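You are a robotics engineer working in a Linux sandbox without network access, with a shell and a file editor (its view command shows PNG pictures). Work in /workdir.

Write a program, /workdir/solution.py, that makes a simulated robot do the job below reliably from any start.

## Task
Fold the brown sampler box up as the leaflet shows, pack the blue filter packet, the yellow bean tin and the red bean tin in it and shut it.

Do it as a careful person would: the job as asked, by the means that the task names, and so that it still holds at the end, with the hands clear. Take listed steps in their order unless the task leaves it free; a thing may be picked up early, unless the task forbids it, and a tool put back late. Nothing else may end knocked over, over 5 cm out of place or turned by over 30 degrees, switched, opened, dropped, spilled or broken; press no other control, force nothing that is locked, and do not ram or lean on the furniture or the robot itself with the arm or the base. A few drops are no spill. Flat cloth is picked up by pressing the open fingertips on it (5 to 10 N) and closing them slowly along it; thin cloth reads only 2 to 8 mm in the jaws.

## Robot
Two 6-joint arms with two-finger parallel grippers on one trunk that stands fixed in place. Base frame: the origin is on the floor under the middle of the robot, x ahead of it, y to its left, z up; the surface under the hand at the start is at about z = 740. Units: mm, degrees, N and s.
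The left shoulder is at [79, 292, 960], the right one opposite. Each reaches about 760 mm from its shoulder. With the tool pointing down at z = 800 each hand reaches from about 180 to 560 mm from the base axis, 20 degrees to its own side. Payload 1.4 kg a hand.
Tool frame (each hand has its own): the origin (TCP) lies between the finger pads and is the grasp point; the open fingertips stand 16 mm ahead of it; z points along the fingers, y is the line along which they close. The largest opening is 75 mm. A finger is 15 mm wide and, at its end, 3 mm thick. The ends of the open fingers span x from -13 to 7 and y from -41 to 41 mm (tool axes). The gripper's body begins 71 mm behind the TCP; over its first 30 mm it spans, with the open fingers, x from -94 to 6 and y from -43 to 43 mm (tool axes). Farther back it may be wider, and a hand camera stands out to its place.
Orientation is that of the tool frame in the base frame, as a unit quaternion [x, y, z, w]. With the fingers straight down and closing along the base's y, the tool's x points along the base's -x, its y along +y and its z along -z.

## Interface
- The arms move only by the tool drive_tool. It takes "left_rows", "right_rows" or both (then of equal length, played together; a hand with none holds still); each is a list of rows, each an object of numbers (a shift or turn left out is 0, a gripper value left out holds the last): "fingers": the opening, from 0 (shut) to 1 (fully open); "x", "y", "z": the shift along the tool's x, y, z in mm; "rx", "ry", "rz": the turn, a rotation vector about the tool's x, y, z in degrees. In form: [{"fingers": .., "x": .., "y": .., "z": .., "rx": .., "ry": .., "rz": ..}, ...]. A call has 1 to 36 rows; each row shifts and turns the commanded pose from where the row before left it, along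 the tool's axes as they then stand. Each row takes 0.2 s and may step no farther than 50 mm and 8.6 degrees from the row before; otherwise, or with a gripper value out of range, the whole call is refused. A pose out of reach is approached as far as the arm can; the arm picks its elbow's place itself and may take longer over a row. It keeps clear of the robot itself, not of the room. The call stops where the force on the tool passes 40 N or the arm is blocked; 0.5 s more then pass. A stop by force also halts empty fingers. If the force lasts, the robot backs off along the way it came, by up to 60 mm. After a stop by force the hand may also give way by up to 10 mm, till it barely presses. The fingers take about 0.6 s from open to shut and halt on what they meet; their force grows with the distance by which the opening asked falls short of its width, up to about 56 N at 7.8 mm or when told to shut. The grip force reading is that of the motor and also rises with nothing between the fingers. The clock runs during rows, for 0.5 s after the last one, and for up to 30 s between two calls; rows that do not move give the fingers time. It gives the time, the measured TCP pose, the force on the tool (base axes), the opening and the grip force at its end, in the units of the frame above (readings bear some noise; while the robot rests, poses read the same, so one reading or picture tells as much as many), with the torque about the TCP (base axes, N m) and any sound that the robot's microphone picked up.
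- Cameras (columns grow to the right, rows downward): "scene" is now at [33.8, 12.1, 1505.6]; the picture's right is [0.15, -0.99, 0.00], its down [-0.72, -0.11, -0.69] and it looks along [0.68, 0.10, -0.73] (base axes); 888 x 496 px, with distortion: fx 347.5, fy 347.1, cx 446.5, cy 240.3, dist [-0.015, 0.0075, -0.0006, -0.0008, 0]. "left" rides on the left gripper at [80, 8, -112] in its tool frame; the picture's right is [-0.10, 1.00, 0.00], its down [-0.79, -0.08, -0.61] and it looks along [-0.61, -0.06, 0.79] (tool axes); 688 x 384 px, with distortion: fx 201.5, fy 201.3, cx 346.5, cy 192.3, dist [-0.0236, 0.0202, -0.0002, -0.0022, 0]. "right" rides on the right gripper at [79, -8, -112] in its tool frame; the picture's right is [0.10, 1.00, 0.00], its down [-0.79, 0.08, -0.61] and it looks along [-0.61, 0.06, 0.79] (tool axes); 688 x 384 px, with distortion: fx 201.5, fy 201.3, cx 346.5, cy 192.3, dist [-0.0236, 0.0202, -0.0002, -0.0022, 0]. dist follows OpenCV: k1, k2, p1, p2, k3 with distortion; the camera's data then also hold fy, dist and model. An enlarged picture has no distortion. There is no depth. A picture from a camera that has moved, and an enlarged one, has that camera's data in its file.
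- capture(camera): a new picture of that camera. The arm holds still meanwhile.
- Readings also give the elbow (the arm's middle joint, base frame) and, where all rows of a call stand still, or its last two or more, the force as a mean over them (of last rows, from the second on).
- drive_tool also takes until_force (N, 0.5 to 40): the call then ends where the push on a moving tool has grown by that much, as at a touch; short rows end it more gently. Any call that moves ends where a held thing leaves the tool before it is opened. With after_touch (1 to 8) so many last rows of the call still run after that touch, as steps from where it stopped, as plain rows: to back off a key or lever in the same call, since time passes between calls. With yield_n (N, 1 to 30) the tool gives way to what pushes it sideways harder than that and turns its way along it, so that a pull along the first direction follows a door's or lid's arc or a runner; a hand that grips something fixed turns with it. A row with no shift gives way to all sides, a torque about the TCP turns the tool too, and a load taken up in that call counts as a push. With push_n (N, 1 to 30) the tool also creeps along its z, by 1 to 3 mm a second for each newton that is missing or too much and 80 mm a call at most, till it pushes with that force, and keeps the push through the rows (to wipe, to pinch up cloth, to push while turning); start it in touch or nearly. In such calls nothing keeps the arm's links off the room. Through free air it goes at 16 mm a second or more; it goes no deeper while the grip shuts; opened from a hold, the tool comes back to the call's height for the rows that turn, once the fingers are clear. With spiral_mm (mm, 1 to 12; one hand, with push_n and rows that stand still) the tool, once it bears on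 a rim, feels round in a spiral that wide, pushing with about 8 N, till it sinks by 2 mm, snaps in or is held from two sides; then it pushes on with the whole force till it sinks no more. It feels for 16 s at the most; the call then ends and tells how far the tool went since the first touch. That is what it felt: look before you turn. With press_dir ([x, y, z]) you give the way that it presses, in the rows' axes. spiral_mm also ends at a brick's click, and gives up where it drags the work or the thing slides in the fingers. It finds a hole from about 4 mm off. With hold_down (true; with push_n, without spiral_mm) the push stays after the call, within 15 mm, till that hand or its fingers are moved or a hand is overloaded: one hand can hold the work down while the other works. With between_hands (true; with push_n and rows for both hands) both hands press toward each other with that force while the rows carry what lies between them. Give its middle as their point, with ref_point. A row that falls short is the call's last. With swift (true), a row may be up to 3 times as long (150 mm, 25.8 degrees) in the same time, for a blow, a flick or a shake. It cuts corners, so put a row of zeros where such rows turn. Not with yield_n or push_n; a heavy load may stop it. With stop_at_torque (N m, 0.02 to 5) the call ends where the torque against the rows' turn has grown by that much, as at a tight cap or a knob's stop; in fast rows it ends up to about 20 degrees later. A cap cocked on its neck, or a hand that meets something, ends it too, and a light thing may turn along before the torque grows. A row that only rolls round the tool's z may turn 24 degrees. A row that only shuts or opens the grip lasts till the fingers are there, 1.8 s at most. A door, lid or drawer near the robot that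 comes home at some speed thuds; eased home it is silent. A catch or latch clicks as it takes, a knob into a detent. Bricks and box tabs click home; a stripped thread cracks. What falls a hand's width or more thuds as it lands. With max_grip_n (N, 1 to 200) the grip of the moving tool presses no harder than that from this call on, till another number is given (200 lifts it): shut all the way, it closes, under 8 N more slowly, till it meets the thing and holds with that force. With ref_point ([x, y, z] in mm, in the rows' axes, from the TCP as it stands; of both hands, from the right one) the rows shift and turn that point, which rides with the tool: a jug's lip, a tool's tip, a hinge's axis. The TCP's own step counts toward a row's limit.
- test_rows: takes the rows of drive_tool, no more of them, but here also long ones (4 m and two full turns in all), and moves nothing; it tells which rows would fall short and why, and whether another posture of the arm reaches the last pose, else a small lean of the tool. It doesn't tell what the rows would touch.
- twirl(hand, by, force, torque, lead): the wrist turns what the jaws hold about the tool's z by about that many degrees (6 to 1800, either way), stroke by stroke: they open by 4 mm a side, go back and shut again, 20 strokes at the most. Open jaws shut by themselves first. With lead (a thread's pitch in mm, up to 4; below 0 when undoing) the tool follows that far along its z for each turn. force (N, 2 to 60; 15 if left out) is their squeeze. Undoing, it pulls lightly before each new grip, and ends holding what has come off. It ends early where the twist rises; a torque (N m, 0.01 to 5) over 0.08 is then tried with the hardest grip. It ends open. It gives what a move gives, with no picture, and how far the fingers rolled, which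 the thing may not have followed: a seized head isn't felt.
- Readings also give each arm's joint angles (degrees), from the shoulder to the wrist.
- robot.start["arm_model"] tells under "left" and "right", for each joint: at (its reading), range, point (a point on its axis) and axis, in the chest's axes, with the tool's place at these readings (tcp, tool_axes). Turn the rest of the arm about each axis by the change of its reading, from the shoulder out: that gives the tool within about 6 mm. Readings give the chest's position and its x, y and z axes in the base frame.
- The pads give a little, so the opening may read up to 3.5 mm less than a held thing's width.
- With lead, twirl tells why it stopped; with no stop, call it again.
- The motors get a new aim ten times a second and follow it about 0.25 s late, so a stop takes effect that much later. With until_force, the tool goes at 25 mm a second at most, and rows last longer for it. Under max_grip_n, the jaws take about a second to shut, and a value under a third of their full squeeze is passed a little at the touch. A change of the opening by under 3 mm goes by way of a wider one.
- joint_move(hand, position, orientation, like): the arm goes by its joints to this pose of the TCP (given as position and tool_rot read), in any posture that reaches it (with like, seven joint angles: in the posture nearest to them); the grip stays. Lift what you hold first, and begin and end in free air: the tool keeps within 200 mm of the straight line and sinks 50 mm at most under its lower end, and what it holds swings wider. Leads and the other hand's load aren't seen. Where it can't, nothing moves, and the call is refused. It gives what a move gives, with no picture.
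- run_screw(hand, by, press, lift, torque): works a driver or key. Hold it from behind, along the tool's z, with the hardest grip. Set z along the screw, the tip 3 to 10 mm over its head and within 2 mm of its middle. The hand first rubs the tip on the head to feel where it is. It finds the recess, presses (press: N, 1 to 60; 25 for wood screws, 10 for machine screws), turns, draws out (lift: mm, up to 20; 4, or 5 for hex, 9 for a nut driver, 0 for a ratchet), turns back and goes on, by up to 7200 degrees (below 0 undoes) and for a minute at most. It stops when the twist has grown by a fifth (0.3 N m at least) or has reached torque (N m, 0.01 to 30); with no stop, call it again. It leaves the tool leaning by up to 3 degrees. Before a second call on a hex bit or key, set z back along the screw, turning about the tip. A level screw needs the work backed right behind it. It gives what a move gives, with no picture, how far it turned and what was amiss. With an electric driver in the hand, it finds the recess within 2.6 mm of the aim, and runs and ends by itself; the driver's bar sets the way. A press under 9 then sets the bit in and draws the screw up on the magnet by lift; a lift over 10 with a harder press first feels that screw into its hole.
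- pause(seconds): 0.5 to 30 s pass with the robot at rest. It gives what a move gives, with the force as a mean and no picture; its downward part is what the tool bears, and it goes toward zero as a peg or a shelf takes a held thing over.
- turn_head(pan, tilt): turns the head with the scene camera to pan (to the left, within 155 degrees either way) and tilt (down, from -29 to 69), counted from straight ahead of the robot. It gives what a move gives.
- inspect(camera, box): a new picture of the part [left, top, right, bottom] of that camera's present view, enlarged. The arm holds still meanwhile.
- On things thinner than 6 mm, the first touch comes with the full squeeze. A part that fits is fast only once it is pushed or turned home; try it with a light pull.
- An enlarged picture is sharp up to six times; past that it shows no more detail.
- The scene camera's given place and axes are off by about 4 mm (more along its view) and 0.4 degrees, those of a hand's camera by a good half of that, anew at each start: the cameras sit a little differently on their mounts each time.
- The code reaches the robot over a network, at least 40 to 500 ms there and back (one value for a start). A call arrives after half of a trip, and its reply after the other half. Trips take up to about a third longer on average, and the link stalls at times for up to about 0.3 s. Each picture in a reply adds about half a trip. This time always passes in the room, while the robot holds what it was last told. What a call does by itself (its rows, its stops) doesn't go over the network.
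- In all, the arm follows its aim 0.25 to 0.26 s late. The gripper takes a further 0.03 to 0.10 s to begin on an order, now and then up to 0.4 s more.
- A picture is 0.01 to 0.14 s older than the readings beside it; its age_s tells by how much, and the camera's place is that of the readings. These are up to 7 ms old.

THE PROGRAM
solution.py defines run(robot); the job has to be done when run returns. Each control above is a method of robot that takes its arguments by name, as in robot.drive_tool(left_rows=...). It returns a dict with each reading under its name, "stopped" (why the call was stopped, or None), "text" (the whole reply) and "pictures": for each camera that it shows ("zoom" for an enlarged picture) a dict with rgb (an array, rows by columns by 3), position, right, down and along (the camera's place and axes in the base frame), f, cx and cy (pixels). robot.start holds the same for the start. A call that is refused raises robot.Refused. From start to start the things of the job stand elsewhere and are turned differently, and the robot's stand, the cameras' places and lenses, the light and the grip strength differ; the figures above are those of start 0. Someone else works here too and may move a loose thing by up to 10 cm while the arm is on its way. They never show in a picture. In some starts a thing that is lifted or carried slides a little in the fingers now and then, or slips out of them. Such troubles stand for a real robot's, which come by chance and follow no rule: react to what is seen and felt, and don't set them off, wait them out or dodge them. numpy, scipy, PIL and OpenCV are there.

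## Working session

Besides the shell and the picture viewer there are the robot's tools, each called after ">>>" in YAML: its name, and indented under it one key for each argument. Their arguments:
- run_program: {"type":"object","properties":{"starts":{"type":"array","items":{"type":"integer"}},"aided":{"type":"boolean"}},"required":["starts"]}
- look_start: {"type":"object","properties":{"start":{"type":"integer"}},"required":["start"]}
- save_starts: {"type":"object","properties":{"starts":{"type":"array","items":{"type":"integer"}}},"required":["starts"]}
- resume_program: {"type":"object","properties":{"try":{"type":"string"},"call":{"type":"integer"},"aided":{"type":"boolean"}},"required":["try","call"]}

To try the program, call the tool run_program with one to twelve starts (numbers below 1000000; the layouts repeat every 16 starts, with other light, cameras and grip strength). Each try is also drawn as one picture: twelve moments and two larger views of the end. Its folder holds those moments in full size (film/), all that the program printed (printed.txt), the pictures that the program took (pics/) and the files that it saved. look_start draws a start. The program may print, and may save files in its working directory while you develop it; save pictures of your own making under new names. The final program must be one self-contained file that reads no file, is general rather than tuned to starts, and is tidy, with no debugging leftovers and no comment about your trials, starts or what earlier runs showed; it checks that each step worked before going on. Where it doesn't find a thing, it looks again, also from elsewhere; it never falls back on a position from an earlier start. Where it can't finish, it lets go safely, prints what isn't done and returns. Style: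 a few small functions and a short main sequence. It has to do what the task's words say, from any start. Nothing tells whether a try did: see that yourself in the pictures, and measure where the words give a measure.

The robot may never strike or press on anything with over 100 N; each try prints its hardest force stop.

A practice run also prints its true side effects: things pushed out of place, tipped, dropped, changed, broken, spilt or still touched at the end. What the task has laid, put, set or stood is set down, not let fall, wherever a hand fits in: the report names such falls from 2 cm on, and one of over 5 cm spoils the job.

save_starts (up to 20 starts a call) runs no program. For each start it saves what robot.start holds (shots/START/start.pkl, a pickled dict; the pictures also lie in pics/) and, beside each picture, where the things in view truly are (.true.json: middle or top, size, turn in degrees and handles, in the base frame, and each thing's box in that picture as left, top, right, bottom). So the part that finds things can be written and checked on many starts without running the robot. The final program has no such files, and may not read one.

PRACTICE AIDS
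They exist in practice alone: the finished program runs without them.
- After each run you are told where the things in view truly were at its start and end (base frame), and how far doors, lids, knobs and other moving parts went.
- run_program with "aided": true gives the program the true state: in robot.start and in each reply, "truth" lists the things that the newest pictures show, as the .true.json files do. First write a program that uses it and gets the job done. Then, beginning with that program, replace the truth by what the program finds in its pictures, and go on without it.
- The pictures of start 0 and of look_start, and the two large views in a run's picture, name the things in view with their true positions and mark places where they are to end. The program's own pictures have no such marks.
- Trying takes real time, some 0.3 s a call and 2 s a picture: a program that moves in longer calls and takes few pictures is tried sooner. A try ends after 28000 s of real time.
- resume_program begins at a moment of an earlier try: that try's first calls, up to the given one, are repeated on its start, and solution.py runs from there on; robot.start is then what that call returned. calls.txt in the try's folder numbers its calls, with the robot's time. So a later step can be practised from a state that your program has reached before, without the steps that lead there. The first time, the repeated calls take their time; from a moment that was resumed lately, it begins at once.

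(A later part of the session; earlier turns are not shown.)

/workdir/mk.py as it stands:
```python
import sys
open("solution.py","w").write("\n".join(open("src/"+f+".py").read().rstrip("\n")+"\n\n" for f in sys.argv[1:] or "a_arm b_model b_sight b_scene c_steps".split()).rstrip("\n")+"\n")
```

>>> run_program:
  starts: [70,134,0,1,11]
  aided: true

```text
start 70: the program ran to its end; ended at 148 s after 107 calls; force stops 0; side effects: none; picture: runs/071_start70/film.png
truly, at the start (base frame, mm): brown sampler box middle [429.0, -128.0, 741.0], turned 177.0 degrees; blue filter packet middle [647.0, -15.0, 749.0], turned -3.0 degrees; brown sampler box inside top [429.0, -130.0, 743.0], turned 177.0 degrees; yellow bean tin middle [262.0, 92.0, 750.0], turned 103.0 degrees; red bean tin middle [657.0, 79.0, 750.0], turned -140.0 degrees; brown sampler box right front ear middle [323.0, -5.0, 741.0], turned to -0.0 degrees (shut 90.0, open 0.0); brown sampler box inner wall middle [439.0, 49.0, 741.0], turned to -0.0 degrees (shut 90.0, open 0.0); brown sampler box wall top middle [438.0, 20.0, 741.0], turned to -0.0 degrees (shut 90.0, open 0.0); brown sampler box right side middle [316.0, -122.0, 741.0], turned to 0.0 degrees (shut 90.0, open 0.0); brown sampler box front wall middle [436.0, -10.0, 741.0], turned to -0.0 degrees (shut 90.0, open 0.0); brown sampler box right back ear middle [310.0, -239.0, 741.0], turned to 0.0 degrees (shut 90.0, open 0.0); brown sampler box back wall middle [423.0, -246.0, 741.0], turned to -0.0 degrees (shut 90.0, open 0.0); brown sampler box left front ear middle [549.0, -17.0, 741.0], turned to -0.0 degrees (shut 90.0, open 0.0); brown sampler box right lid wing middle [313.0, -357.0, 741.0],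 turned to 0.0 degrees (shut 90.0, open 0.0); brown sampler box left side middle [542.0, -135.0, 741.0], turned to 0.0 degrees (shut 90.0, open 0.0); brown sampler box lid middle [416.0, -359.0, 741.0], turned to 0.0 degrees (shut 90.0, open 0.0)
truly, at the end (base frame, mm): brown sampler box middle [409.0, -133.0, 742.0], turned -179.0 degrees; blue filter packet middle [502.0, 262.0, 749.0], turned 19.0 degrees; brown sampler box inside top [409.0, -134.0, 743.0], turned -179.0 degrees; yellow bean tin middle [317.0, 274.0, 750.0], turned 101.0 degrees; red bean tin middle [409.0, 272.0, 750.0], turned -139.0 degrees; brown sampler box right lid wing middle [309.0, -369.0, 741.0], turned to 0.0 degrees (shut 90.0, open 0.0); brown sampler box lid flap middle [414.0, -472.0, 742.0], turned to 0.0 degrees (shut 90.0, open 0.0); brown sampler box lid middle [412.0, -364.0, 742.0], turned to 0.0 degrees (shut 90.0, open 0.0); brown sampler box right back ear middle [297.0, -252.0, 742.0], turned to 0.0 degrees (shut 90.0, open 0.0); brown sampler box back wall middle [410.0, -251.0, 742.0], turned to -0.0 degrees (shut 90.0, open 0.0); brown sampler box left lid wing middle [515.0, -366.0, 742.0], turned to 0.0 degrees (shut 90.0, open 0.0); brown sampler box right side middle [295.0, -134.0, 742.0], turned to 0.0 degrees (shut 90.0, open 0.0); leaflet middle [653.0, -407.0, 873.0], turned -95.0 degrees; brown sampler box left back ear middle [523.0, -248.0, 742.0], turned to 0.0 degrees (shut 90.0, open 0.0)
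truly, parts that move: brown sampler box right front ear turns from 90 (shut) to 0 (open) degrees: -0 at the start, -0 to -0 on the way, 0 at the end; brown sampler box inner wall turns from 90 (shut) to 0 (open) degrees: -0 at the start, -0 to -0 on the way, -0 at the end; brown sampler box wall top turns from 90 (shut) to 0 (open) degrees: -0 at the start, -0 to -0 on the way, 0 at the end; brown sampler box right side turns from 90 (shut) to 0 (open) degrees: 0 at the start, 0 to 0 on the way, 0 at the end; brown sampler box front wall turns from 90 (shut) to 0 (open) degrees: -0 at the start, -0 to -0 on the way, 0 at the end; brown sampler box right back ear turns from 90 (shut) to 0 (open) degrees: 0 at the start, 0 to 0 on the way, 0 at the end; brown sampler box back wall turns from 90 (shut) to 0 (open) degrees: -0 at the start, -0 to -0 on the way, -0 at the end; brown sampler box left front ear turns from 90 (shut) to 0 (open) degrees: -0 at the start, -0 to -0 on the way, 0 at the end
Not done: TEST END, and all that comes after it

start 134: the program ran to its end; ended at 174 s after 126 calls; force stops 0; side effects: none; picture: runs/071_start134/film.png
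truly, at the start (base frame, mm): brown sampler box middle [429.0, -128.0, 741.0], turned 177.0 degrees; blue filter packet middle [647.0, -15.0, 749.0], turned -3.0 degrees; brown sampler box inside top [429.0, -130.0, 743.0], turned 177.0 degrees; yellow bean tin middle [262.0, 92.0, 750.0], turned 103.0 degrees; red bean tin middle [657.0, 79.0, 750.0], turned -140.0 degrees; brown sampler box right side middle [316.0, -122.0, 741.0], turned to 0.0 degrees (shut 90.0, open 0.0); brown sampler box right back ear middle [310.0, -239.0, 741.0], turned to 0.0 degrees (shut 90.0, open 0.0); brown sampler box right front ear middle [323.0, -5.0, 741.0], turned to -0.0 degrees (shut 90.0, open 0.0); brown sampler box back wall middle [423.0, -246.0, 741.0], turned to -0.0 degrees (shut 90.0, open 0.0); brown sampler box front wall middle [436.0, -10.0, 741.0], turned to -0.0 degrees (shut 90.0, open 0.0); brown sampler box wall top middle [438.0, 20.0, 741.0], turned to -0.0 degrees (shut 90.0, open 0.0); brown sampler box inner wall middle [439.0, 49.0, 741.0], turned to -0.0 degrees (shut 90.0, open 0.0); brown sampler box right lid wing middle [313.0, -357.0, 741.0], turned to 0.0 degrees (shut 90.0, open 0.0); brown sampler box left side middle [542.0, -135.0, 741.0], turned to 0.0 degrees (shut 90.0, open 0.0); brown sampler box lid middle [416.0, -359.0, 741.0], turned to 0.0 degrees (shut 90.0, open 0.0); brown sampler box left back ear middle [535.0, -252.0, 741.0], turned to 0.0 degrees (shut 90.0, open 0.0)
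truly, at the end (base frame, mm): brown sampler box middle [426.0, -129.0, 741.0], turned 177.0 degrees; blue filter packet middle [508.0, 262.0, 749.0], turned 10.0 degrees; brown sampler box inside top [426.0, -131.0, 743.0], turned 177.0 degrees; yellow bean tin middle [316.0, 272.0, 750.0], turned 103.0 degrees; red bean tin middle [412.0, 268.0, 750.0], turned -140.0 degrees; brown sampler box right lid wing middle [312.0, -359.0, 741.0], turned to 0.0 degrees (shut 90.0, open 0.0); brown sampler box lid flap middle [410.0, -469.0, 741.0], turned to 0.0 degrees (shut 90.0, open 0.0); brown sampler box lid middle [415.0, -360.0, 741.0], turned to 0.0 degrees (shut 90.0, open 0.0); brown sampler box right back ear middle [308.0, -241.0, 742.0], turned to 0.0 degrees (shut 90.0, open 0.0); brown sampler box back wall middle [420.0, -247.0, 741.0], turned to 0.0 degrees (shut 90.0, open 0.0); brown sampler box left lid wing middle [518.0, -368.0, 741.0], turned to 0.0 degrees (shut 90.0, open 0.0); leaflet middle [653.0, -407.0, 873.0], turned -95.0 degrees
truly, parts that move: brown sampler box right side turns from 90 (shut) to 0 (open) degrees: 0 at the start, 0 to 0 on the way, -0 at the end; brown sampler box right back ear turns from 90 (shut) to 0 (open) degrees: 0 at the start, 0 to 0 on the way, 0 at the end; brown sampler box right front ear turns from 90 (shut) to 0 (open) degrees: -0 at the start, -0 to -0 on the way, 0 at the end; brown sampler box back wall turns from 90 (shut) to 0 (open) degrees: -0 at the start, -0 to -0 on the way, 0 at the end; brown sampler box front wall turns from 90 (shut) to 0 (open) degrees: -0 at the start, -0 to -0 on the way, 0 at the end; brown sampler box wall top turns from 90 (shut) to 0 (open) degrees: -0 at the start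, -0 to -0 on the way, -0 at the end; brown sampler box inner wall turns from 90 (shut) to 0 (open) degrees: -0 at the start, -0 to -0 on the way, -0 at the end; brown sampler box right lid wing turns from 90 (shut) to 0 (open) degrees: 0 at the start, 0 to 0 on the way, 0 at the end
Not done: TEST END, and all that comes after it

start 0: the program ran to its end; ended at 165 s after 106 calls; force stops 0; side effects: none; picture: runs/071_start0/film.png
truly, at the start (base frame, mm): brown sampler box middle [498.0, -94.0, 741.0], turned 160.0 degrees; blue filter packet middle [612.0, 196.0, 749.0], turned -138.0 degrees; brown sampler box inside top [497.0, -96.0, 743.0], turned 160.0 degrees; yellow bean tin middle [403.0, 151.0, 750.0], turned 87.0 degrees; red bean tin middle [701.0, 77.0, 750.0], turned -99.0 degrees; brown sampler box right back ear middle [352.0, -167.0, 741.0], turned to 0.0 degrees (shut 90.0, open 0.0); brown sampler box right side middle [391.0, -56.0, 741.0], turned to 0.0 degrees (shut 90.0, open 0.0); brown sampler box right front ear middle [431.0, 55.0, 741.0], turned to -0.0 degrees (shut 90.0, open 0.0); brown sampler box back wall middle [458.0, -205.0, 741.0], turned to -0.0 degrees (shut 90.0, open 0.0); brown sampler box right lid wing middle [322.0, -281.0, 741.0], turned to 0.0 degrees (shut 90.0, open 0.0); brown sampler box inner wall middle [558.0, 73.0, 741.0], turned to -0.0 degrees (shut 90.0, open 0.0); brown sampler box wall top middle [548.0, 46.0, 741.0], turned to -0.0 degrees (shut 90.0, open 0.0); brown sampler box front wall middle [538.0, 17.0, 741.0], turned to -0.0 degrees (shut 90.0, open 0.0); brown sampler box lid middle [420.0, -312.0, 741.0], turned to 0.0 degrees (shut 90.0, open 0.0);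 brown sampler box left back ear middle [565.0, -243.0, 741.0], turned to 0.0 degrees (shut 90.0, open 0.0); brown sampler box left side middle [605.0, -132.0, 741.0], turned to 0.0 degrees (shut 90.0, open 0.0)
truly, at the end (base frame, mm): brown sampler box middle [498.0, -94.0, 741.0], turned 160.0 degrees; blue filter packet middle [442.0, 277.0, 749.0], turned -138.0 degrees; brown sampler box inside top [497.0, -96.0, 743.0], turned 160.0 degrees; yellow bean tin middle [349.0, 277.0, 750.0], turned 90.0 degrees; red bean tin middle [527.0, 279.0, 750.0], turned -109.0 degrees; brown sampler box lid flap middle [384.0, -414.0, 741.0], turned to 0.0 degrees (shut 90.0, open 0.0); brown sampler box right lid wing middle [322.0, -281.0, 741.0], turned to 0.0 degrees (shut 90.0, open 0.0); brown sampler box lid middle [420.0, -312.0, 741.0], turned to 0.0 degrees (shut 90.0, open 0.0); brown sampler box left lid wing middle [516.0, -350.0, 741.0], turned to 0.0 degrees (shut 90.0, open 0.0); brown sampler box right back ear middle [352.0, -167.0, 741.0], turned to 0.0 degrees (shut 90.0, open 0.0); brown sampler box back wall middle [458.0, -205.0, 741.0], turned to -0.0 degrees (shut 90.0, open 0.0)
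truly, parts that move: brown sampler box right back ear turns from 90 (shut) to 0 (open) degrees: 0 at the start, 0 to 0 on the way, 0 at the end; brown sampler box right side turns from 90 (shut) to 0 (open) degrees: 0 at the start, 0 to 0 on the way, 0 at the end; brown sampler box right front ear turns from 90 (shut) to 0 (open) degrees: -0 at the start, -0 to -0 on the way, -0 at the end; brown sampler box back wall turns from 90 (shut) to 0 (open) degrees: -0 at the start, -0 to -0 on the way, -0 at the end; brown sampler box right lid wing turns from 90 (shut) to 0 (open) degrees: 0 at the start, 0 to 0 on the way, 0 at the end; brown sampler box inner wall turns from 90 (shut) to 0 (open) degrees: -0 at the start, -0 to -0 on the way, -0 at the end; brown sampler box wall top turns from 90 (shut) to 0 (open) degrees: -0 at the start, -0 to -0 on the way, -0 at the end; brown sampler box front wall turns from 90 (shut) to 0 (open) degrees: -0 at the start, -0 to -0 on the way, -0 at the end
Not done: TEST END, and all that comes after it

start 1: the program ran to its end; ended at 129 s after 97 calls; force stops 0; side effects: none; picture: runs/071_start1/film.png
truly, at the start (base frame, mm): brown sampler box middle [494.0, -131.0, 741.0], turned 155.0 degrees; blue filter packet middle [517.0, 203.0, 749.0], turned -158.0 degrees; brown sampler box inside top [494.0, -133.0, 743.0], turned 155.0 degrees; yellow bean tin middle [377.0, 123.0, 750.0], turned -130.0 degrees; red bean tin middle [712.0, 174.0, 750.0], turned -141.0 degrees; brown sampler box right side middle [392.0, -84.0, 741.0], turned to 0.0 degrees (shut 90.0, open 0.0); brown sampler box right back ear middle [343.0, -191.0, 741.0], turned to 0.0 degrees (shut 90.0, open 0.0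); brown sampler box right front ear middle [441.0, 23.0, 741.0], turned to -0.0 degrees (shut 90.0, open 0.0); brown sampler box back wall middle [445.0, -239.0, 741.0], turned to -0.0 degrees (shut 90.0, open 0.0); brown sampler box right lid wing middle [303.0, -301.0, 741.0], turned to 0.0 degrees (shut 90.0, open 0.0); brown sampler box front wall middle [544.0, -24.0, 741.0], turned to -0.0 degrees (shut 90.0, open 0.0); brown sampler box wall top middle [557.0, 3.0, 741.0], turned to -0.0 degrees (shut 90.0, open 0.0); brown sampler box lid middle [398.0, -341.0, 741.0], turned to 0.0 degrees (shut 90.0, open 0.0); brown sampler box inner wall middle [569.0, 30.0, 741.0], turned to -0.0 degrees (shut 90.0, open 0.0); brown sampler box left side middle [597.0, -179.0, 741.0], turned to -0.0 degrees (shut 90.0, open 0.0); brown sampler box left back ear middle [548.0, -285.0, 741.0], turned to 0.0 degrees (shut 90.0, open 0.0)
truly, at the end (base frame, mm): brown sampler box middle [494.0, -131.0, 741.0], turned 155.0 degrees; blue filter packet middle [444.0, 273.0, 749.0], turned -158.0 degrees; brown sampler box inside top [494.0, -133.0, 743.0], turned 155.0 degrees; yellow bean tin middle [352.0, 280.0, 750.0], turned -129.0 degrees; red bean tin middle [533.0, 279.0, 750.0], turned -156.0 degrees; brown sampler box lid flap middle [352.0, -440.0, 741.0], turned to 0.0 degrees (shut 90.0, open 0.0); brown sampler box right lid wing middle [303.0, -301.0, 741.0], turned to 0.0 degrees (shut 90.0, open 0.0); brown sampler box lid middle [398.0, -341.0, 741.0], turned to 0.0 degrees (shut 90.0, open 0.0); brown sampler box left lid wing middle [490.0, -387.0, 741.0], turned to 0.0 degrees (shut 90.0, open 0.0); brown sampler box right back ear middle [343.0,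 -191.0, 741.0], turned to 0.0 degrees (shut 90.0, open 0.0); brown sampler box back wall middle [445.0, -239.0, 741.0], turned to -0.0 degrees (shut 90.0, open 0.0); brown sampler box left back ear middle [548.0, -285.0, 741.0], turned to 0.0 degrees (shut 90.0, open 0.0)
truly, parts that move: brown sampler box right side turns from 90 (shut) to 0 (open) degrees: 0 at the start, 0 to 0 on the way, 0 at the end; brown sampler box right back ear turns from 90 (shut) to 0 (open) degrees: 0 at the start, 0 to 0 on the way, 0 at the end; brown sampler box right front ear turns from 90 (shut) to 0 (open) degrees: -0 at the start, -0 to -0 on the way, -0 at the end; brown sampler box back wall turns from 90 (shut) to 0 (open) degrees: -0 at the start, -0 to -0 on the way, -0 at the end; brown sampler box right lid wing turns from 90 (shut) to 0 (open) degrees: 0 at the start, 0 to 0 on the way, 0 at the end; brown sampler box front wall turns from 90 (shut) to 0 (open) degrees: -0 at the start, -0 to -0 on the way, -0 at the end; brown sampler box wall top turns from 90 (shut) to 0 (open) degrees: -0 at the start, -0 to -0 on the way, -0 at the end; brown sampler box lid turns from 90 (shut) to 0 (open) degrees: 0 at the start, 0 to 0 on the way, 0 at the end
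Not done: TEST END, and all that comes after it

start 11: the program ran to its end; ended at 168 s after 89 calls; force stops 0; side effects: none; picture: runs/071_start11/film.png
truly, at the start (base frame, mm): brown sampler box middle [508.0, 17.0, 741.0], turned 168.0 degrees; blue filter packet middle [741.0, 184.0, 749.0], turned 130.0 degrees; brown sampler box inside top [508.0, 16.0, 743.0], turned 168.0 degrees; yellow bean tin middle [483.0, 330.0, 750.0], turned -110.0 degrees; red bean tin middle [691.0, 287.0, 750.0], turned -110.0 degrees; brown sampler box right back ear middle [373.0, -75.0, 741.0], turned to 0.0 degrees (shut 90.0, open 0.0); brown sampler box right front ear middle [421.0, 156.0, 741.0], turned to -0.0 degrees (shut 90.0, open 0.0); brown sampler box right side middle [397.0, 41.0, 741.0], turned to 0.0 degrees (shut 90.0, open 0.0); brown sampler box right lid wing middle [359.0, -191.0, 741.0], turned to 0.0 degrees (shut 90.0, open 0.0); brown sampler box back wall middle [484.0, -98.0, 741.0], turned to -0.0 degrees (shut 90.0, open 0.0); brown sampler box inner wall middle [544.0, 191.0, 741.0], turned to -0.0 degrees (shut 90.0, open 0.0); brown sampler box wall top middle [538.0, 162.0, 741.0], turned to -0.0 degrees (shut 90.0, open 0.0); brown sampler box front wall middle [532.0, 133.0, 741.0], turned to -0.0 degrees (shut 90.0, open 0.0); brown sampler box lid middle [461.0, -209.0, 741.0], turned to 0.0 degrees (shut 90.0, open 0.0); brown sampler box lid flap middle [438.0, -315.0, 741.0], turned to 0.0 degrees (shut 90.0, open 0.0); brown sampler box left back ear middle [594.0, -121.0, 741.0], turned to 0.0 degrees (shut 90.0, open 0.0)
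truly, at the end (base frame, mm): brown sampler box middle [508.0, 17.0, 741.0], turned 168.0 degrees; blue filter packet middle [554.0, 272.0, 749.0], turned 123.0 degrees; brown sampler box inside top [508.0, 16.0, 743.0], turned 168.0 degrees; yellow bean tin middle [483.0, 330.0, 750.0], turned -110.0 degrees; red bean tin middle [352.0, 267.0, 750.0], turned -141.0 degrees; brown sampler box lid flap middle [438.0, -315.0, 741.0], turned to 0.0 degrees (shut 90.0, open 0.0); brown sampler box right lid wing middle [359.0, -191.0, 741.0], turned to 0.0 degrees (shut 90.0, open 0.0); brown sampler box lid middle [461.0, -209.0, 741.0], turned to 0.0 degrees (shut 90.0, open 0.0); brown sampler box right front ear middle [421.0, 156.0, 741.0], turned to -0.0 degrees (shut 90.0, open 0.0)
truly, parts that move: brown sampler box right back ear turns from 90 (shut) to 0 (open) degrees: 0 at the start, 0 to 0 on the way, 0 at the end; brown sampler box right front ear turns from 90 (shut) to 0 (open) degrees: -0 at the start, -0 to -0 on the way, -0 at the end; brown sampler box right side turns from 90 (shut) to 0 (open) degrees: 0 at the start, 0 to 0 on the way, 0 at the end; brown sampler box right lid wing turns from 90 (shut) to 0 (open) degrees: 0 at the start, 0 to 0 on the way, 0 at the end; brown sampler box back wall turns from 90 (shut) to 0 (open) degrees: -0 at the start, -0 to -0 on the way, -0 at the end; brown sampler box inner wall turns from 90 (shut) to 0 (open) degrees: -0 at the start, -0 to -0 on the way, -0 at the end; brown sampler box wall top turns from 90 (shut) to 0 (open) degrees: -0 at the start, -0 to -0 on the way, -0 at the end; brown sampler box front wall turns from 90 (shut) to 0 (open) degrees: -0 at the start, -0 to -0 on the way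, -0 at the end
Not done: TEST END, and all that comes after it
```

```bash
cd /workdir; for s in 70 134 0 1 11; do echo "=== $s"; grep -E "STEP|HOOK|TROUBLE|GOOD (red|blu).* 90 |GIVEUP|\.pick:21" runs/071_start$s/log.txt | sed -E 's/tip \[[^]]*\] e/e/' | cut -c1-120; done
```

```text
=== 70
58 STEP setting the yellow bean tin aside 0 t 75 real 115 cpu 10
58 HOOK pick yellow bean tin new dip 0 tip [0. 0. 5.] z [ 0.  -3.7 -9.3] yaw 0
65    .pick:21 l e [ 0.3 -0.1  1.2] 0.2 F [0 0 1] w 52.6 g 19.0
70 STEP setting the red bean tin aside 0 t 92 real 137 cpu 11
70 HOOK pick red bean tin new dip 45 tip [ 0. -6.  5.] z [ 0.  -6.4 -7.7] yaw 60
74   GOOD red True 90 [656.4  81.1   0. ] err [-1.   1.8] -0 z 750
76   GOOD red True 90 [657.9  80.    0. ] err [0.5 0.7] -0 z 750
78    .pick:21 l e [-0.5  0.   0.5] 0.3 F [ 4 -1  1] w 53.1 g 19.8
83   GOOD red True 90 [412.1 274.    0. ] err [2.7 1.7] -0 z 750
83 STEP setting the blue filter packet aside 0 t 110 real 161 cpu 12
88 STEP setting the blue filter packet aside 1 t 119 real 172 cpu 12
93 STEP setting the blue filter packet aside 2 t 127 real 182 cpu 12
93 HOOK pick blue filter packet new dip 60 tip [0. 0. 6.] z [ 0.  -7.2 -6.9] yaw 2
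96   GOOD blu True 90 [574. -11.  -0.] err [0.6 8.7] -3 z 749
98   GOOD blu True 90 [573.  -9.   4.] err [-0.4 10.7] 1 z 749
100    .pick:21 l e [-1.  -0.3  1.9] 0.2 F [0 0 2] w 50.8 g 17.8
105   GOOD blu True 90 [500. 272.  19.] err [-2.4  9.7] 0 z 749
105 STEP placing the blank 0 t 145 real 206 cpu 12
=== 134
58 STEP setting the yellow bean tin aside 0 t 77 real 114 cpu 10
58 HOOK pick yellow bean tin new dip 0 tip [0. 0. 5.] z [ 0.  -3.7 -9.3] yaw 0
65    .pick:21 l e [-0.5 -0.3  0.1] 0.3 F [0 1 0] w 52.8 g 19.1
70 STEP setting the red bean tin aside 0 t 92 real 135 cpu 10
70 HOOK pick red bean tin new dip 45 tip [ 0. -6.  5.] z [ 0.  -6.4 -7.7] yaw 60
74   GOOD red True 90 [660.4  86.2   0. ] err [-1.6  3.1] -0 z 750
76   GOOD red True 90 [660.3  86.3   0. ] err [-1.7  3.3] -0 z 750
78    .pick:21 l e [ 2.7 -0.1  5.2] 0.7 F [ 7 -1  3] w 53.3 g 20.0
83   GOOD red True 90 [417.  273.4   0. ] err [0.  1.3] -0 z 750
83 STEP setting the blue filter packet aside 0 t 110 real 160 cpu 11
88 STEP setting the blue filter packet aside 1 t 119 real 169 cpu 11
93 STEP setting the blue filter packet aside 2 t 128 real 180 cpu 11
93 HOOK pick blue filter packet new dip 59 tip [0. 0. 8.] z [ 1.  -7.2 -6.9] yaw 4
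96   GOOD blu True 90 [604.  -4.   6.] err [ 1.  10.9] 0 z 749
98   GOOD blu True 90 [603.  -4.   6.] err [ 0.  10.9] 0 z 749
100    .pick:21 l e [ 1.2 -2.6  3.1] 0.8 F [ 0 -1  2] w 0.2 g 2.9
101 TROUBLE the blue filter packet is not in the fingers
107 STEP setting the blue filter packet aside 3 t 145 real 204 cpu 12
112 STEP setting the blue filter packet aside 4 t 154 real 215 cpu 12
112 HOOK pick blue filter packet new dip 59 tip [0. 0. 7.] z [ 0.5 -7.2 -6.9] yaw 11
115   GOOD blu True 90 [603. -10.  11.] err [-1.  10.9] 1 z 749
117   GOOD blu True 90 [604. -12.  12.] err [0.  8.9] 2 z 749
119    .pick:21 l e [-0.9 -0.9  0.1] 0.5 F [-7  2  1] w 51.0 g 16.8
124   GOOD blu True 90 [509. 278.   9.] err [-4.  11.9] -1 z 749
124 STEP placing the blank 0 t 171 real 235 cpu 12
=== 0
58 STEP setting the yellow bean tin aside 0 t 93 real 134 cpu 12
58 HOOK pick yellow bean tin new dip 0 tip [0. 0. 5.] z [ 0.  -3.7 -9.3] yaw 15
63 HOOK pick yellow bean tin new dip 0 tip [0. 0. 5.] z [ 0.  -3.7 -9.3] yaw 0
67 HOOK pick yellow bean tin new dip 0 tip [0. 0. 5.] z [ 0.  -3.7 -9.3] yaw 0
74    .pick:21 l e [-0.5 -0.5  0.4] 0.3 F [0 0 2] w 53.4 g 16.6
79 STEP setting the blue filter packet aside 0 t 120 real 170 cpu 12
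79 HOOK pick blue filter packet new dip 0 tip [0. 0. 5.] z [ 0.  -3.7 -9.3] yaw 42
82   GOOD blu True 90 [612. 196.  40.] err [0.9 0.4] -2 z 749
84   GOOD blu True 90 [612. 198.  42.] err [0.9 2.4] 0 z 749
86    .pick:21 l e [ 0.6 -0.9  0.7] 0.2 F [-7 -2  2] w 51.2 g 16.7
91   GOOD blu True 90 [443. 278.  42.] err [1.9 1.4] 0 z 749
91 STEP setting the red bean tin aside 0 t 140 real 194 cpu 13
91 HOOK pick red bean tin new dip 59 tip [ 0. -8.  7.] z [-0.5 -7.2 -6.9] yaw 75
95   GOOD red True 90 [707.6  76.2   0. ] err [ 7.5 -0.4] -0 z 750
97   GOOD red True 90 [704.4  77.    0. ] err [4.3 0.3] -0 z 750
99    .pick:21 l e [ 1.6 -0.3  2.8] 1.4 F [5 0 1] w 53.2 g 16.6
104   GOOD red True 90 [530.3 279.5   0. ] err [4.2 0.9] -0 z 750
104 STEP placing the blank 0 t 161 real 222 cpu 13
=== 1
58 STEP setting the yellow bean tin aside 0 t 76 real 120 cpu 10
58 HOOK pick yellow bean tin new dip 0 tip [0. 0. 5.] z [ 0.  -3.7 -9.3] yaw 0
65    .pick:21 l e [-0.6 -0.2  0.1] 0.2 F [-1  1  2] w 53.4 g 16.8
70 STEP setting the blue filter packet aside 0 t 92 real 141 cpu 11
70 HOOK pick blue filter packet new dip 0 tip [0. 0. 5.] z [ 0.  -3.7 -9.3] yaw 24
73   GOOD blu True 90 [516. 202.  22.] err [-1.7  3.7] 0 z 749
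75   GOOD blu True 90 [515. 204.  22.] err [-2.7  5.7] 0 z 749
77    .pick:21 l e [-0.8  0.1  0.5] 0.1 F [ 0 -1  0] w 51.3 g 16.2
82   GOOD blu True 90 [442. 274.  22.] err [-2.7  5.7] 0 z 749
82 STEP setting the red bean tin aside 0 t 107 real 162 cpu 11
82 HOOK pick red bean tin new dip 45 tip [ 0. -6.  5.] z [ 0.  -6.4 -7.7] yaw 75
86   GOOD red True 90 [713.  172.1   0. ] err [0.2 2.8] -0 z 750
88   GOOD red True 90 [713.1 172.2   0. ] err [0.4 2.8] -0 z 750
90    .pick:21 l e [4.2 1.3 5.7] 2.0 F [7 2 1] w 52.6 g 16.8
95   GOOD red True 90 [532.  276.1   0. ] err [-1.7  1.8] -0 z 750
95 STEP placing the blank 0 t 126 real 189 cpu 12
=== 11
58 STEP setting the red bean tin aside 0 t 105 real 146 cpu 11
58 HOOK pick red bean tin new dip 45 tip [ 0. -6.  5.] z [ 0.  -6.4 -7.7] yaw 90
61   GOOD red True 90 [688.1 293.8   0. ] err [1.4 1.7] -0 z 750
63   GOOD red True 90 [686.7 293.6   0. ] err [-0.   1.4] -0 z 750
65    .pick:21 l e [-0.4 -0.1  1.2] 0.3 F [-1 -1  2] w 53.5 g 16.5
70   GOOD red True 90 [348.  274.4   0. ] err [0.3 2.2] -0 z 750
70 STEP setting the blue filter packet aside 0 t 130 real 176 cpu 12
75 STEP setting the blue filter packet aside 1 t 141 real 189 cpu 12
75 HOOK pick blue filter packet new dip 59 tip [0. 0. 8.] z [-1.  -7.2 -6.9] yaw 119
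78   GOOD blu True 90 [712. 223. -58.] err [-2.7  0.8] -1 z 749
80   GOOD blu True 90 [709. 218. -57.] err [-5.7 -4.2] 0 z 749
82    .pick:21 l e [ 0.1  0.9 -0.2] 0.2 F [-4  0  0] w 52.0 g 17.0
87   GOOD blu True 90 [551. 278. -57.] err [1.3 0.8] 0 z 749
87 STEP placing the blank 0 t 163 real 214 cpu 12
```

```bash
cd /workdir && python3 mk.py && diff solution_clean_069.py solution.py; python3 -m py_compile solution.py; awk 'length>120' solution.py | wc -l; grep -nE "truth|open\(|pickle|HOOK|TEST" solution.py; cp solution.py solution_clean_072.py; cp -r src src_072; ls -d runs/*start{172,174,178,180,184,185,187,189,192,193,195,198} 2>/dev/null
```

```text
1560c1560
< def grip_on(lean, tilt=0, offset=0):
---
> def grip_on(lean, tilt=0, beyond=0):
1563c1563
<     return tool([0, offset, height], [sin(tilt), 0, -cos(tilt)], [0, 1, 0], lean)
---
>     return tool([0, -beyond, height], [sin(tilt), 0, -cos(tilt)], [0, 1, 0], lean)
1570,1572c1570,1576
<     """Ways to take a good that lies very near or very far, the plainest first."""
<     choices = product((-22, -32, -40, -46, -50, -5, 10, 25), (0, -4, 4, -8, 8), (0, 4 if "tin" in name else 18))
<     return [grip_on(*choice) for choice in sorted(choices, key=lambda c: abs(c[0] + 22) + 3 * abs(c[1]) + c[2])]
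---
>     """Ways to take a good that lies very near or very far, the plainest first.
> 
>     Leaning fingers reach beyond a tin's middle, so that they do not squeeze it out.
>     """
>     choices = product((-22, -32, -40, -46, -5, 10, 25), (0, -4, 4, -8, 8))
>     return [grip_on(lean, tilt, ("tin" in name) * max(0, -22 - lean) / 3)
>             for lean, tilt in sorted(choices, key=lambda choice: abs(choice[0] + 22) + 3 * abs(choice[1]))]
1619,1620c1623,1625
<         bot.travel("left", place @ grip, 75)
<         for height in (70, 30):
---
>         dip = max(0, apply(PLAIN_GRIP, CAMERA)[2] - apply(grip, CAMERA)[2])  # a low camera judges distance badly
>         bot.travel("left", place @ grip, 75 + dip)
>         for height in (70 + dip, 30 + dip):
1721c1726
<         repeat(bot, scene, f"setting the {name} aside", lambda: is_aside(bot, scene, name), set_aside, name, tries=6)
---
>         repeat(bot, scene, f"setting the {name} aside", lambda: is_aside(bot, scene, name), set_aside, name, tries=9)
0
```

>>> run_program:
  starts: [172,174,178,180,184,185,187,189,192,193,195,198]

```text
start 172: the program ran to its end; ended at 963 s after 591 calls; force stops 0; side effects: none; picture: runs/072_start172/film.png
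truly, at the start (base frame, mm): brown sampler box middle [425.0, -200.0, 741.0], turned -176.0 degrees; blue filter packet middle [542.0, 58.0, 749.0], turned -2.0 degrees; brown sampler box inside top [426.0, -201.0, 743.0], turned -176.0 degrees; yellow bean tin middle [374.0, 129.0, 750.0], turned 44.0 degrees; red bean tin middle [466.0, 146.0, 750.0], turned 13.0 degrees; brown sampler box right side middle [313.0, -207.0, 741.0], turned to -0.0 degrees (shut 90.0, open 0.0); brown sampler box right front ear middle [305.0, -90.0, 741.0], turned to -0.0 degrees (shut 90.0, open 0.0); brown sampler box front wall middle [418.0, -82.0, 741.0], turned to -0.0 degrees (shut 90.0, open 0.0); brown sampler box wall top middle [416.0, -52.0, 741.0], turned to -0.0 degrees (shut 90.0, open 0.0); brown sampler box right back ear middle [320.0, -324.0, 741.0], turned to 0.0 degrees (shut 90.0, open 0.0); brown sampler box inner wall middle [414.0, -22.0, 741.0], turned to -0.0 degrees (shut 90.0, open 0.0); brown sampler box back wall middle [433.0, -318.0, 741.0], turned to -0.0 degrees (shut 90.0, open 0.0); brown sampler box left side middle [538.0, -192.0, 741.0], turned to 0.0 degrees (shut 90.0, open 0.0); brown sampler box left front ear middle [531.0, -75.0, 741.0], turned to -0.0 degrees (shut 90.0, open 0.0); brown sampler box left back ear middle [546.0, -310.0, 741.0], turned to 0.0 degrees (shut 90.0, open 0.0); brown sampler box right lid wing middle [338.0, -441.0, 741.0], turned to 0.0 degrees (shut 90.0, open 0.0)
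truly, at the end (base frame, mm): brown sampler box middle [418.0, -114.0, 741.0], turned 180.0 degrees; blue filter packet middle [540.0, 271.0, 749.0], turned -3.0 degrees; brown sampler box inside top [418.0, -116.0, 743.0], turned 180.0 degrees; yellow bean tin middle [357.0, 268.0, 750.0], turned 44.0 degrees; red bean tin middle [449.0, 271.0, 750.0], turned 13.0 degrees; brown sampler box right lid wing middle [315.0, -349.0, 742.0], turned to 0.1 degrees (shut 90.0, open 0.0); brown sampler box lid flap middle [418.0, -454.0, 742.0], turned to 0.0 degrees (shut 90.0, open 0.0); brown sampler box lid middle [418.0, -345.0, 741.0], turned to -0.0 degrees (shut 90.0, open 0.0); brown sampler box right back ear middle [313.0, -225.0, 768.0], turned to -38.1 degrees (shut 90.0, open 0.0); brown sampler box back wall middle [418.0, -232.0, 741.0], turned to -0.0 degrees (shut 90.0, open 0.0); brown sampler box left lid wing middle [520.0, -349.0, 742.0], turned to 0.4 degrees (shut 90.0, open 0.0); brown sampler box left back ear middle [517.0, -228.0, 768.0], turned to -26.7 degrees (shut 90.0, open 0.0); brown sampler box right side middle [331.0, -114.0, 768.0], turned to 89.9 degrees (shut 90.0, open 0.0)
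truly, parts that move: brown sampler box right side turns from 90 (shut) to 0 (open) degrees: -0 at the start, -0 to 158.1 on the way, 89.9 at the end; brown sampler box right front ear turns from 90 (shut) to 0 (open) degrees: -0 at the start, -69.4 to 147.7 on the way, 88.1 at the end; brown sampler box front wall turns from 90 (shut) to 0 (open) degrees: -0 at the start, -0.5 to 90.5 on the way, 52.1 at the end; brown sampler box wall top turns from 90 (shut) to 0 (open) degrees: -0 at the start, -0 to 76.6 on the way, 44.4 at the end; brown sampler box right back ear turns from 90 (shut) to 0 (open) degrees: 0 at the start, -69.4 to 0.1 on the way, -38.1 at the end; brown sampler box inner wall turns from 90 (shut) to 0 (open) degrees: -0 at the start, -0.4 to 120.2 on the way, 70.8 at the end; brown sampler box back wall turns from 90 (shut) to 0 (open) degrees: -0 at the start, -0.1 to 0.8 on the way, -0 at the end; brown sampler box left side turns from 90 (shut) to 0 (open) degrees: 0 at the start, 0 to 153.7 on the way, 89.7 at the end
Not done: locking the front wall, and all that comes after it

start 174: the program ran to its end; ended at 1196 s after 620 calls; force stops 1, the hardest at 40 N; side effects: none; picture: runs/072_start174/film.png
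truly, at the start (base frame, mm): brown sampler box middle [427.0, -142.0, 741.0], turned -171.0 degrees; blue filter packet middle [635.0, 81.0, 749.0], turned 16.0 degrees; brown sampler box inside top [428.0, -144.0, 743.0], turned -171.0 degrees; yellow bean tin middle [466.0, 166.0, 750.0], turned -119.0 degrees; red bean tin middle [603.0, 188.0, 750.0], turned -15.0 degrees; brown sampler box right side middle [316.0, -160.0, 741.0], turned to 0.0 degrees (shut 90.0, open 0.0); brown sampler box right front ear middle [297.0, -44.0, 741.0], turned to -0.0 degrees (shut 90.0, open 0.0); brown sampler box right back ear middle [334.0, -276.0, 741.0], turned to 0.0 degrees (shut 90.0, open 0.0); brown sampler box front wall middle [409.0, -25.0, 741.0], turned to -0.0 degrees (shut 90.0, open 0.0); brown sampler box back wall middle [446.0, -259.0, 741.0], turned to -0.0 degrees (shut 90.0, open 0.0); brown sampler box wall top middle [404.0, 4.0, 741.0], turned to -0.0 degrees (shut 90.0, open 0.0); brown sampler box inner wall middle [399.0, 34.0, 741.0], turned to -0.0 degrees (shut 90.0, open 0.0); brown sampler box left side middle [539.0, -124.0, 741.0], turned to 0.0 degrees (shut 90.0, open 0.0); brown sampler box right lid wing middle [363.0, -390.0, 741.0], turned to 0.0 degrees (shut 90.0, open 0.0); brown sampler box left front ear middle [520.0, -8.0, 741.0], turned to -0.0 degrees (shut 90.0, open 0.0); brown sampler box left back ear middle [557.0, -240.0, 741.0], turned to 0.0 degrees (shut 90.0, open 0.0)
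truly, at the end (base frame, mm): brown sampler box middle [383.0, 41.0, 741.0], turned 179.0 degrees; blue filter packet middle [352.0, 71.0, 752.0], turned 89.0 degrees; brown sampler box inside top [383.0, 39.0, 743.0], turned 179.0 degrees; yellow bean tin middle [424.0, 69.0, 753.0], turned -60.0 degrees; red bean tin middle [382.0, 1.0, 753.0], turned -47.0 degrees; brown sampler box wall top middle [384.0, 129.0, 795.0], turned to 80.7 degrees (shut 90.0, open 0.0); brown sampler box front wall middle [384.0, 133.0, 768.0], turned to 89.5 degrees (shut 90.0, open 0.0)
truly, parts that move: brown sampler box right side turns from 90 (shut) to 0 (open) degrees: 0 at the start, 0 to 157.6 on the way, 89.6 at the end; brown sampler box right front ear turns from 90 (shut) to 0 (open) degrees: -0 at the start, -67.8 to 148.5 on the way, 89.6 at the end; brown sampler box right back ear turns from 90 (shut) to 0 (open) degrees: 0 at the start, -67.8 to 145.1 on the way, 86.3 at the end; brown sampler box front wall turns from 90 (shut) to 0 (open) degrees: -0 at the start, -0.3 to 91.1 on the way, 89.5 at the end; brown sampler box back wall turns from 90 (shut) to 0 (open) degrees: -0 at the start, -2.1 to 39.5 on the way, 39.5 at the end; brown sampler box wall top turns from 90 (shut) to 0 (open) degrees: -0 at the start, -0.1 to 98 on the way, 80.7 at the end; brown sampler box inner wall turns from 90 (shut) to 0 (open) degrees: -0 at the start, -0 to 110.7 on the way, 98.4 at the end; brown sampler box left side turns from 90 (shut) to 0 (open) degrees: 0 at the start, 0 to 154.5 on the way, 89.9 at the end

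start 178: the program ran to its end; ended at 1119 s after 645 calls; force stops 0; side effects: none; picture: runs/072_start178/film.png
truly, at the start (base frame, mm): brown sampler box middle [390.0, -216.0, 741.0], turned -175.0 degrees; blue filter packet middle [563.0, 48.0, 749.0], turned -23.0 degrees; brown sampler box inside top [390.0, -217.0, 743.0], turned -175.0 degrees; yellow bean tin middle [298.0, 60.0, 750.0], turned 102.0 degrees; red bean tin middle [442.0, 153.0, 750.0], turned -61.0 degrees; brown sampler box right front ear middle [268.0, -108.0, 741.0], turned to -0.0 degrees (shut 90.0, open 0.0); brown sampler box front wall middle [380.0, -98.0, 741.0], turned to -0.0 degrees (shut 90.0, open 0.0); brown sampler box right side middle [277.0, -225.0, 741.0], turned to 0.0 degrees (shut 90.0, open 0.0); brown sampler box wall top middle [378.0, -68.0, 741.0], turned to -0.0 degrees (shut 90.0, open 0.0); brown sampler box inner wall middle [376.0, -39.0, 741.0], turned to -0.0 degrees (shut 90.0, open 0.0); brown sampler box left front ear middle [493.0, -89.0, 741.0], turned to -0.0 degrees (shut 90.0, open 0.0); brown sampler box right back ear middle [287.0, -342.0, 741.0], turned to 0.0 degrees (shut 90.0, open 0.0); brown sampler box left side middle [503.0, -207.0, 741.0], turned to 0.0 degrees (shut 90.0, open 0.0); brown sampler box back wall middle [400.0, -334.0, 741.0], turned to -0.0 degrees (shut 90.0, open 0.0); brown sampler box left back ear middle [512.0, -324.0, 741.0], turned to 0.0 degrees (shut 90.0, open 0.0); brown sampler box right lid wing middle [307.0, -458.0, 741.0], turned to 0.0 degrees (shut 90.0, open 0.0)
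truly, at the end (base frame, mm): brown sampler box middle [390.0, 19.0, 741.0], turned -180.0 degrees; blue filter packet middle [357.0, 49.0, 752.0], turned -91.0 degrees; brown sampler box inside top [390.0, 18.0, 743.0], turned -180.0 degrees; yellow bean tin middle [430.0, 48.0, 753.0], turned 159.0 degrees; red bean tin middle [391.0, -22.0, 753.0], turned -92.0 degrees
truly, parts that move: brown sampler box right front ear turns from 90 (shut) to 0 (open) degrees: -0 at the start, -72.8 to 147.1 on the way, 89.6 at the end; brown sampler box front wall turns from 90 (shut) to 0 (open) degrees: -0 at the start, -0.4 to 90.7 on the way, 89.5 at the end; brown sampler box right side turns from 90 (shut) to 0 (open) degrees: 0 at the start, 0 to 159.2 on the way, 89.6 at the end; brown sampler box wall top turns from 90 (shut) to 0 (open) degrees: -0 at the start, -0 to 96.4 on the way, 81.5 at the end; brown sampler box inner wall turns from 90 (shut) to 0 (open) degrees: -0 at the start, -0.4 to 113.2 on the way, 97.6 at the end; brown sampler box left front ear turns from 90 (shut) to 0 (open) degrees: -0 at the start, -66.5 to 151.5 on the way, 89.6 at the end; brown sampler box right back ear turns from 90 (shut) to 0 (open) degrees: 0 at the start, -72.7 to 141.5 on the way, 85.5 at the end; brown sampler box left side turns from 90 (shut) to 0 (open) degrees: 0 at the start, 0 to 157.2 on the way, 90.9 at the end

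start 180: the program ran to its end; ended at 1163 s after 726 calls; force stops 2, the hardest at 40 N; side effects: none; picture: runs/072_start180/film.png
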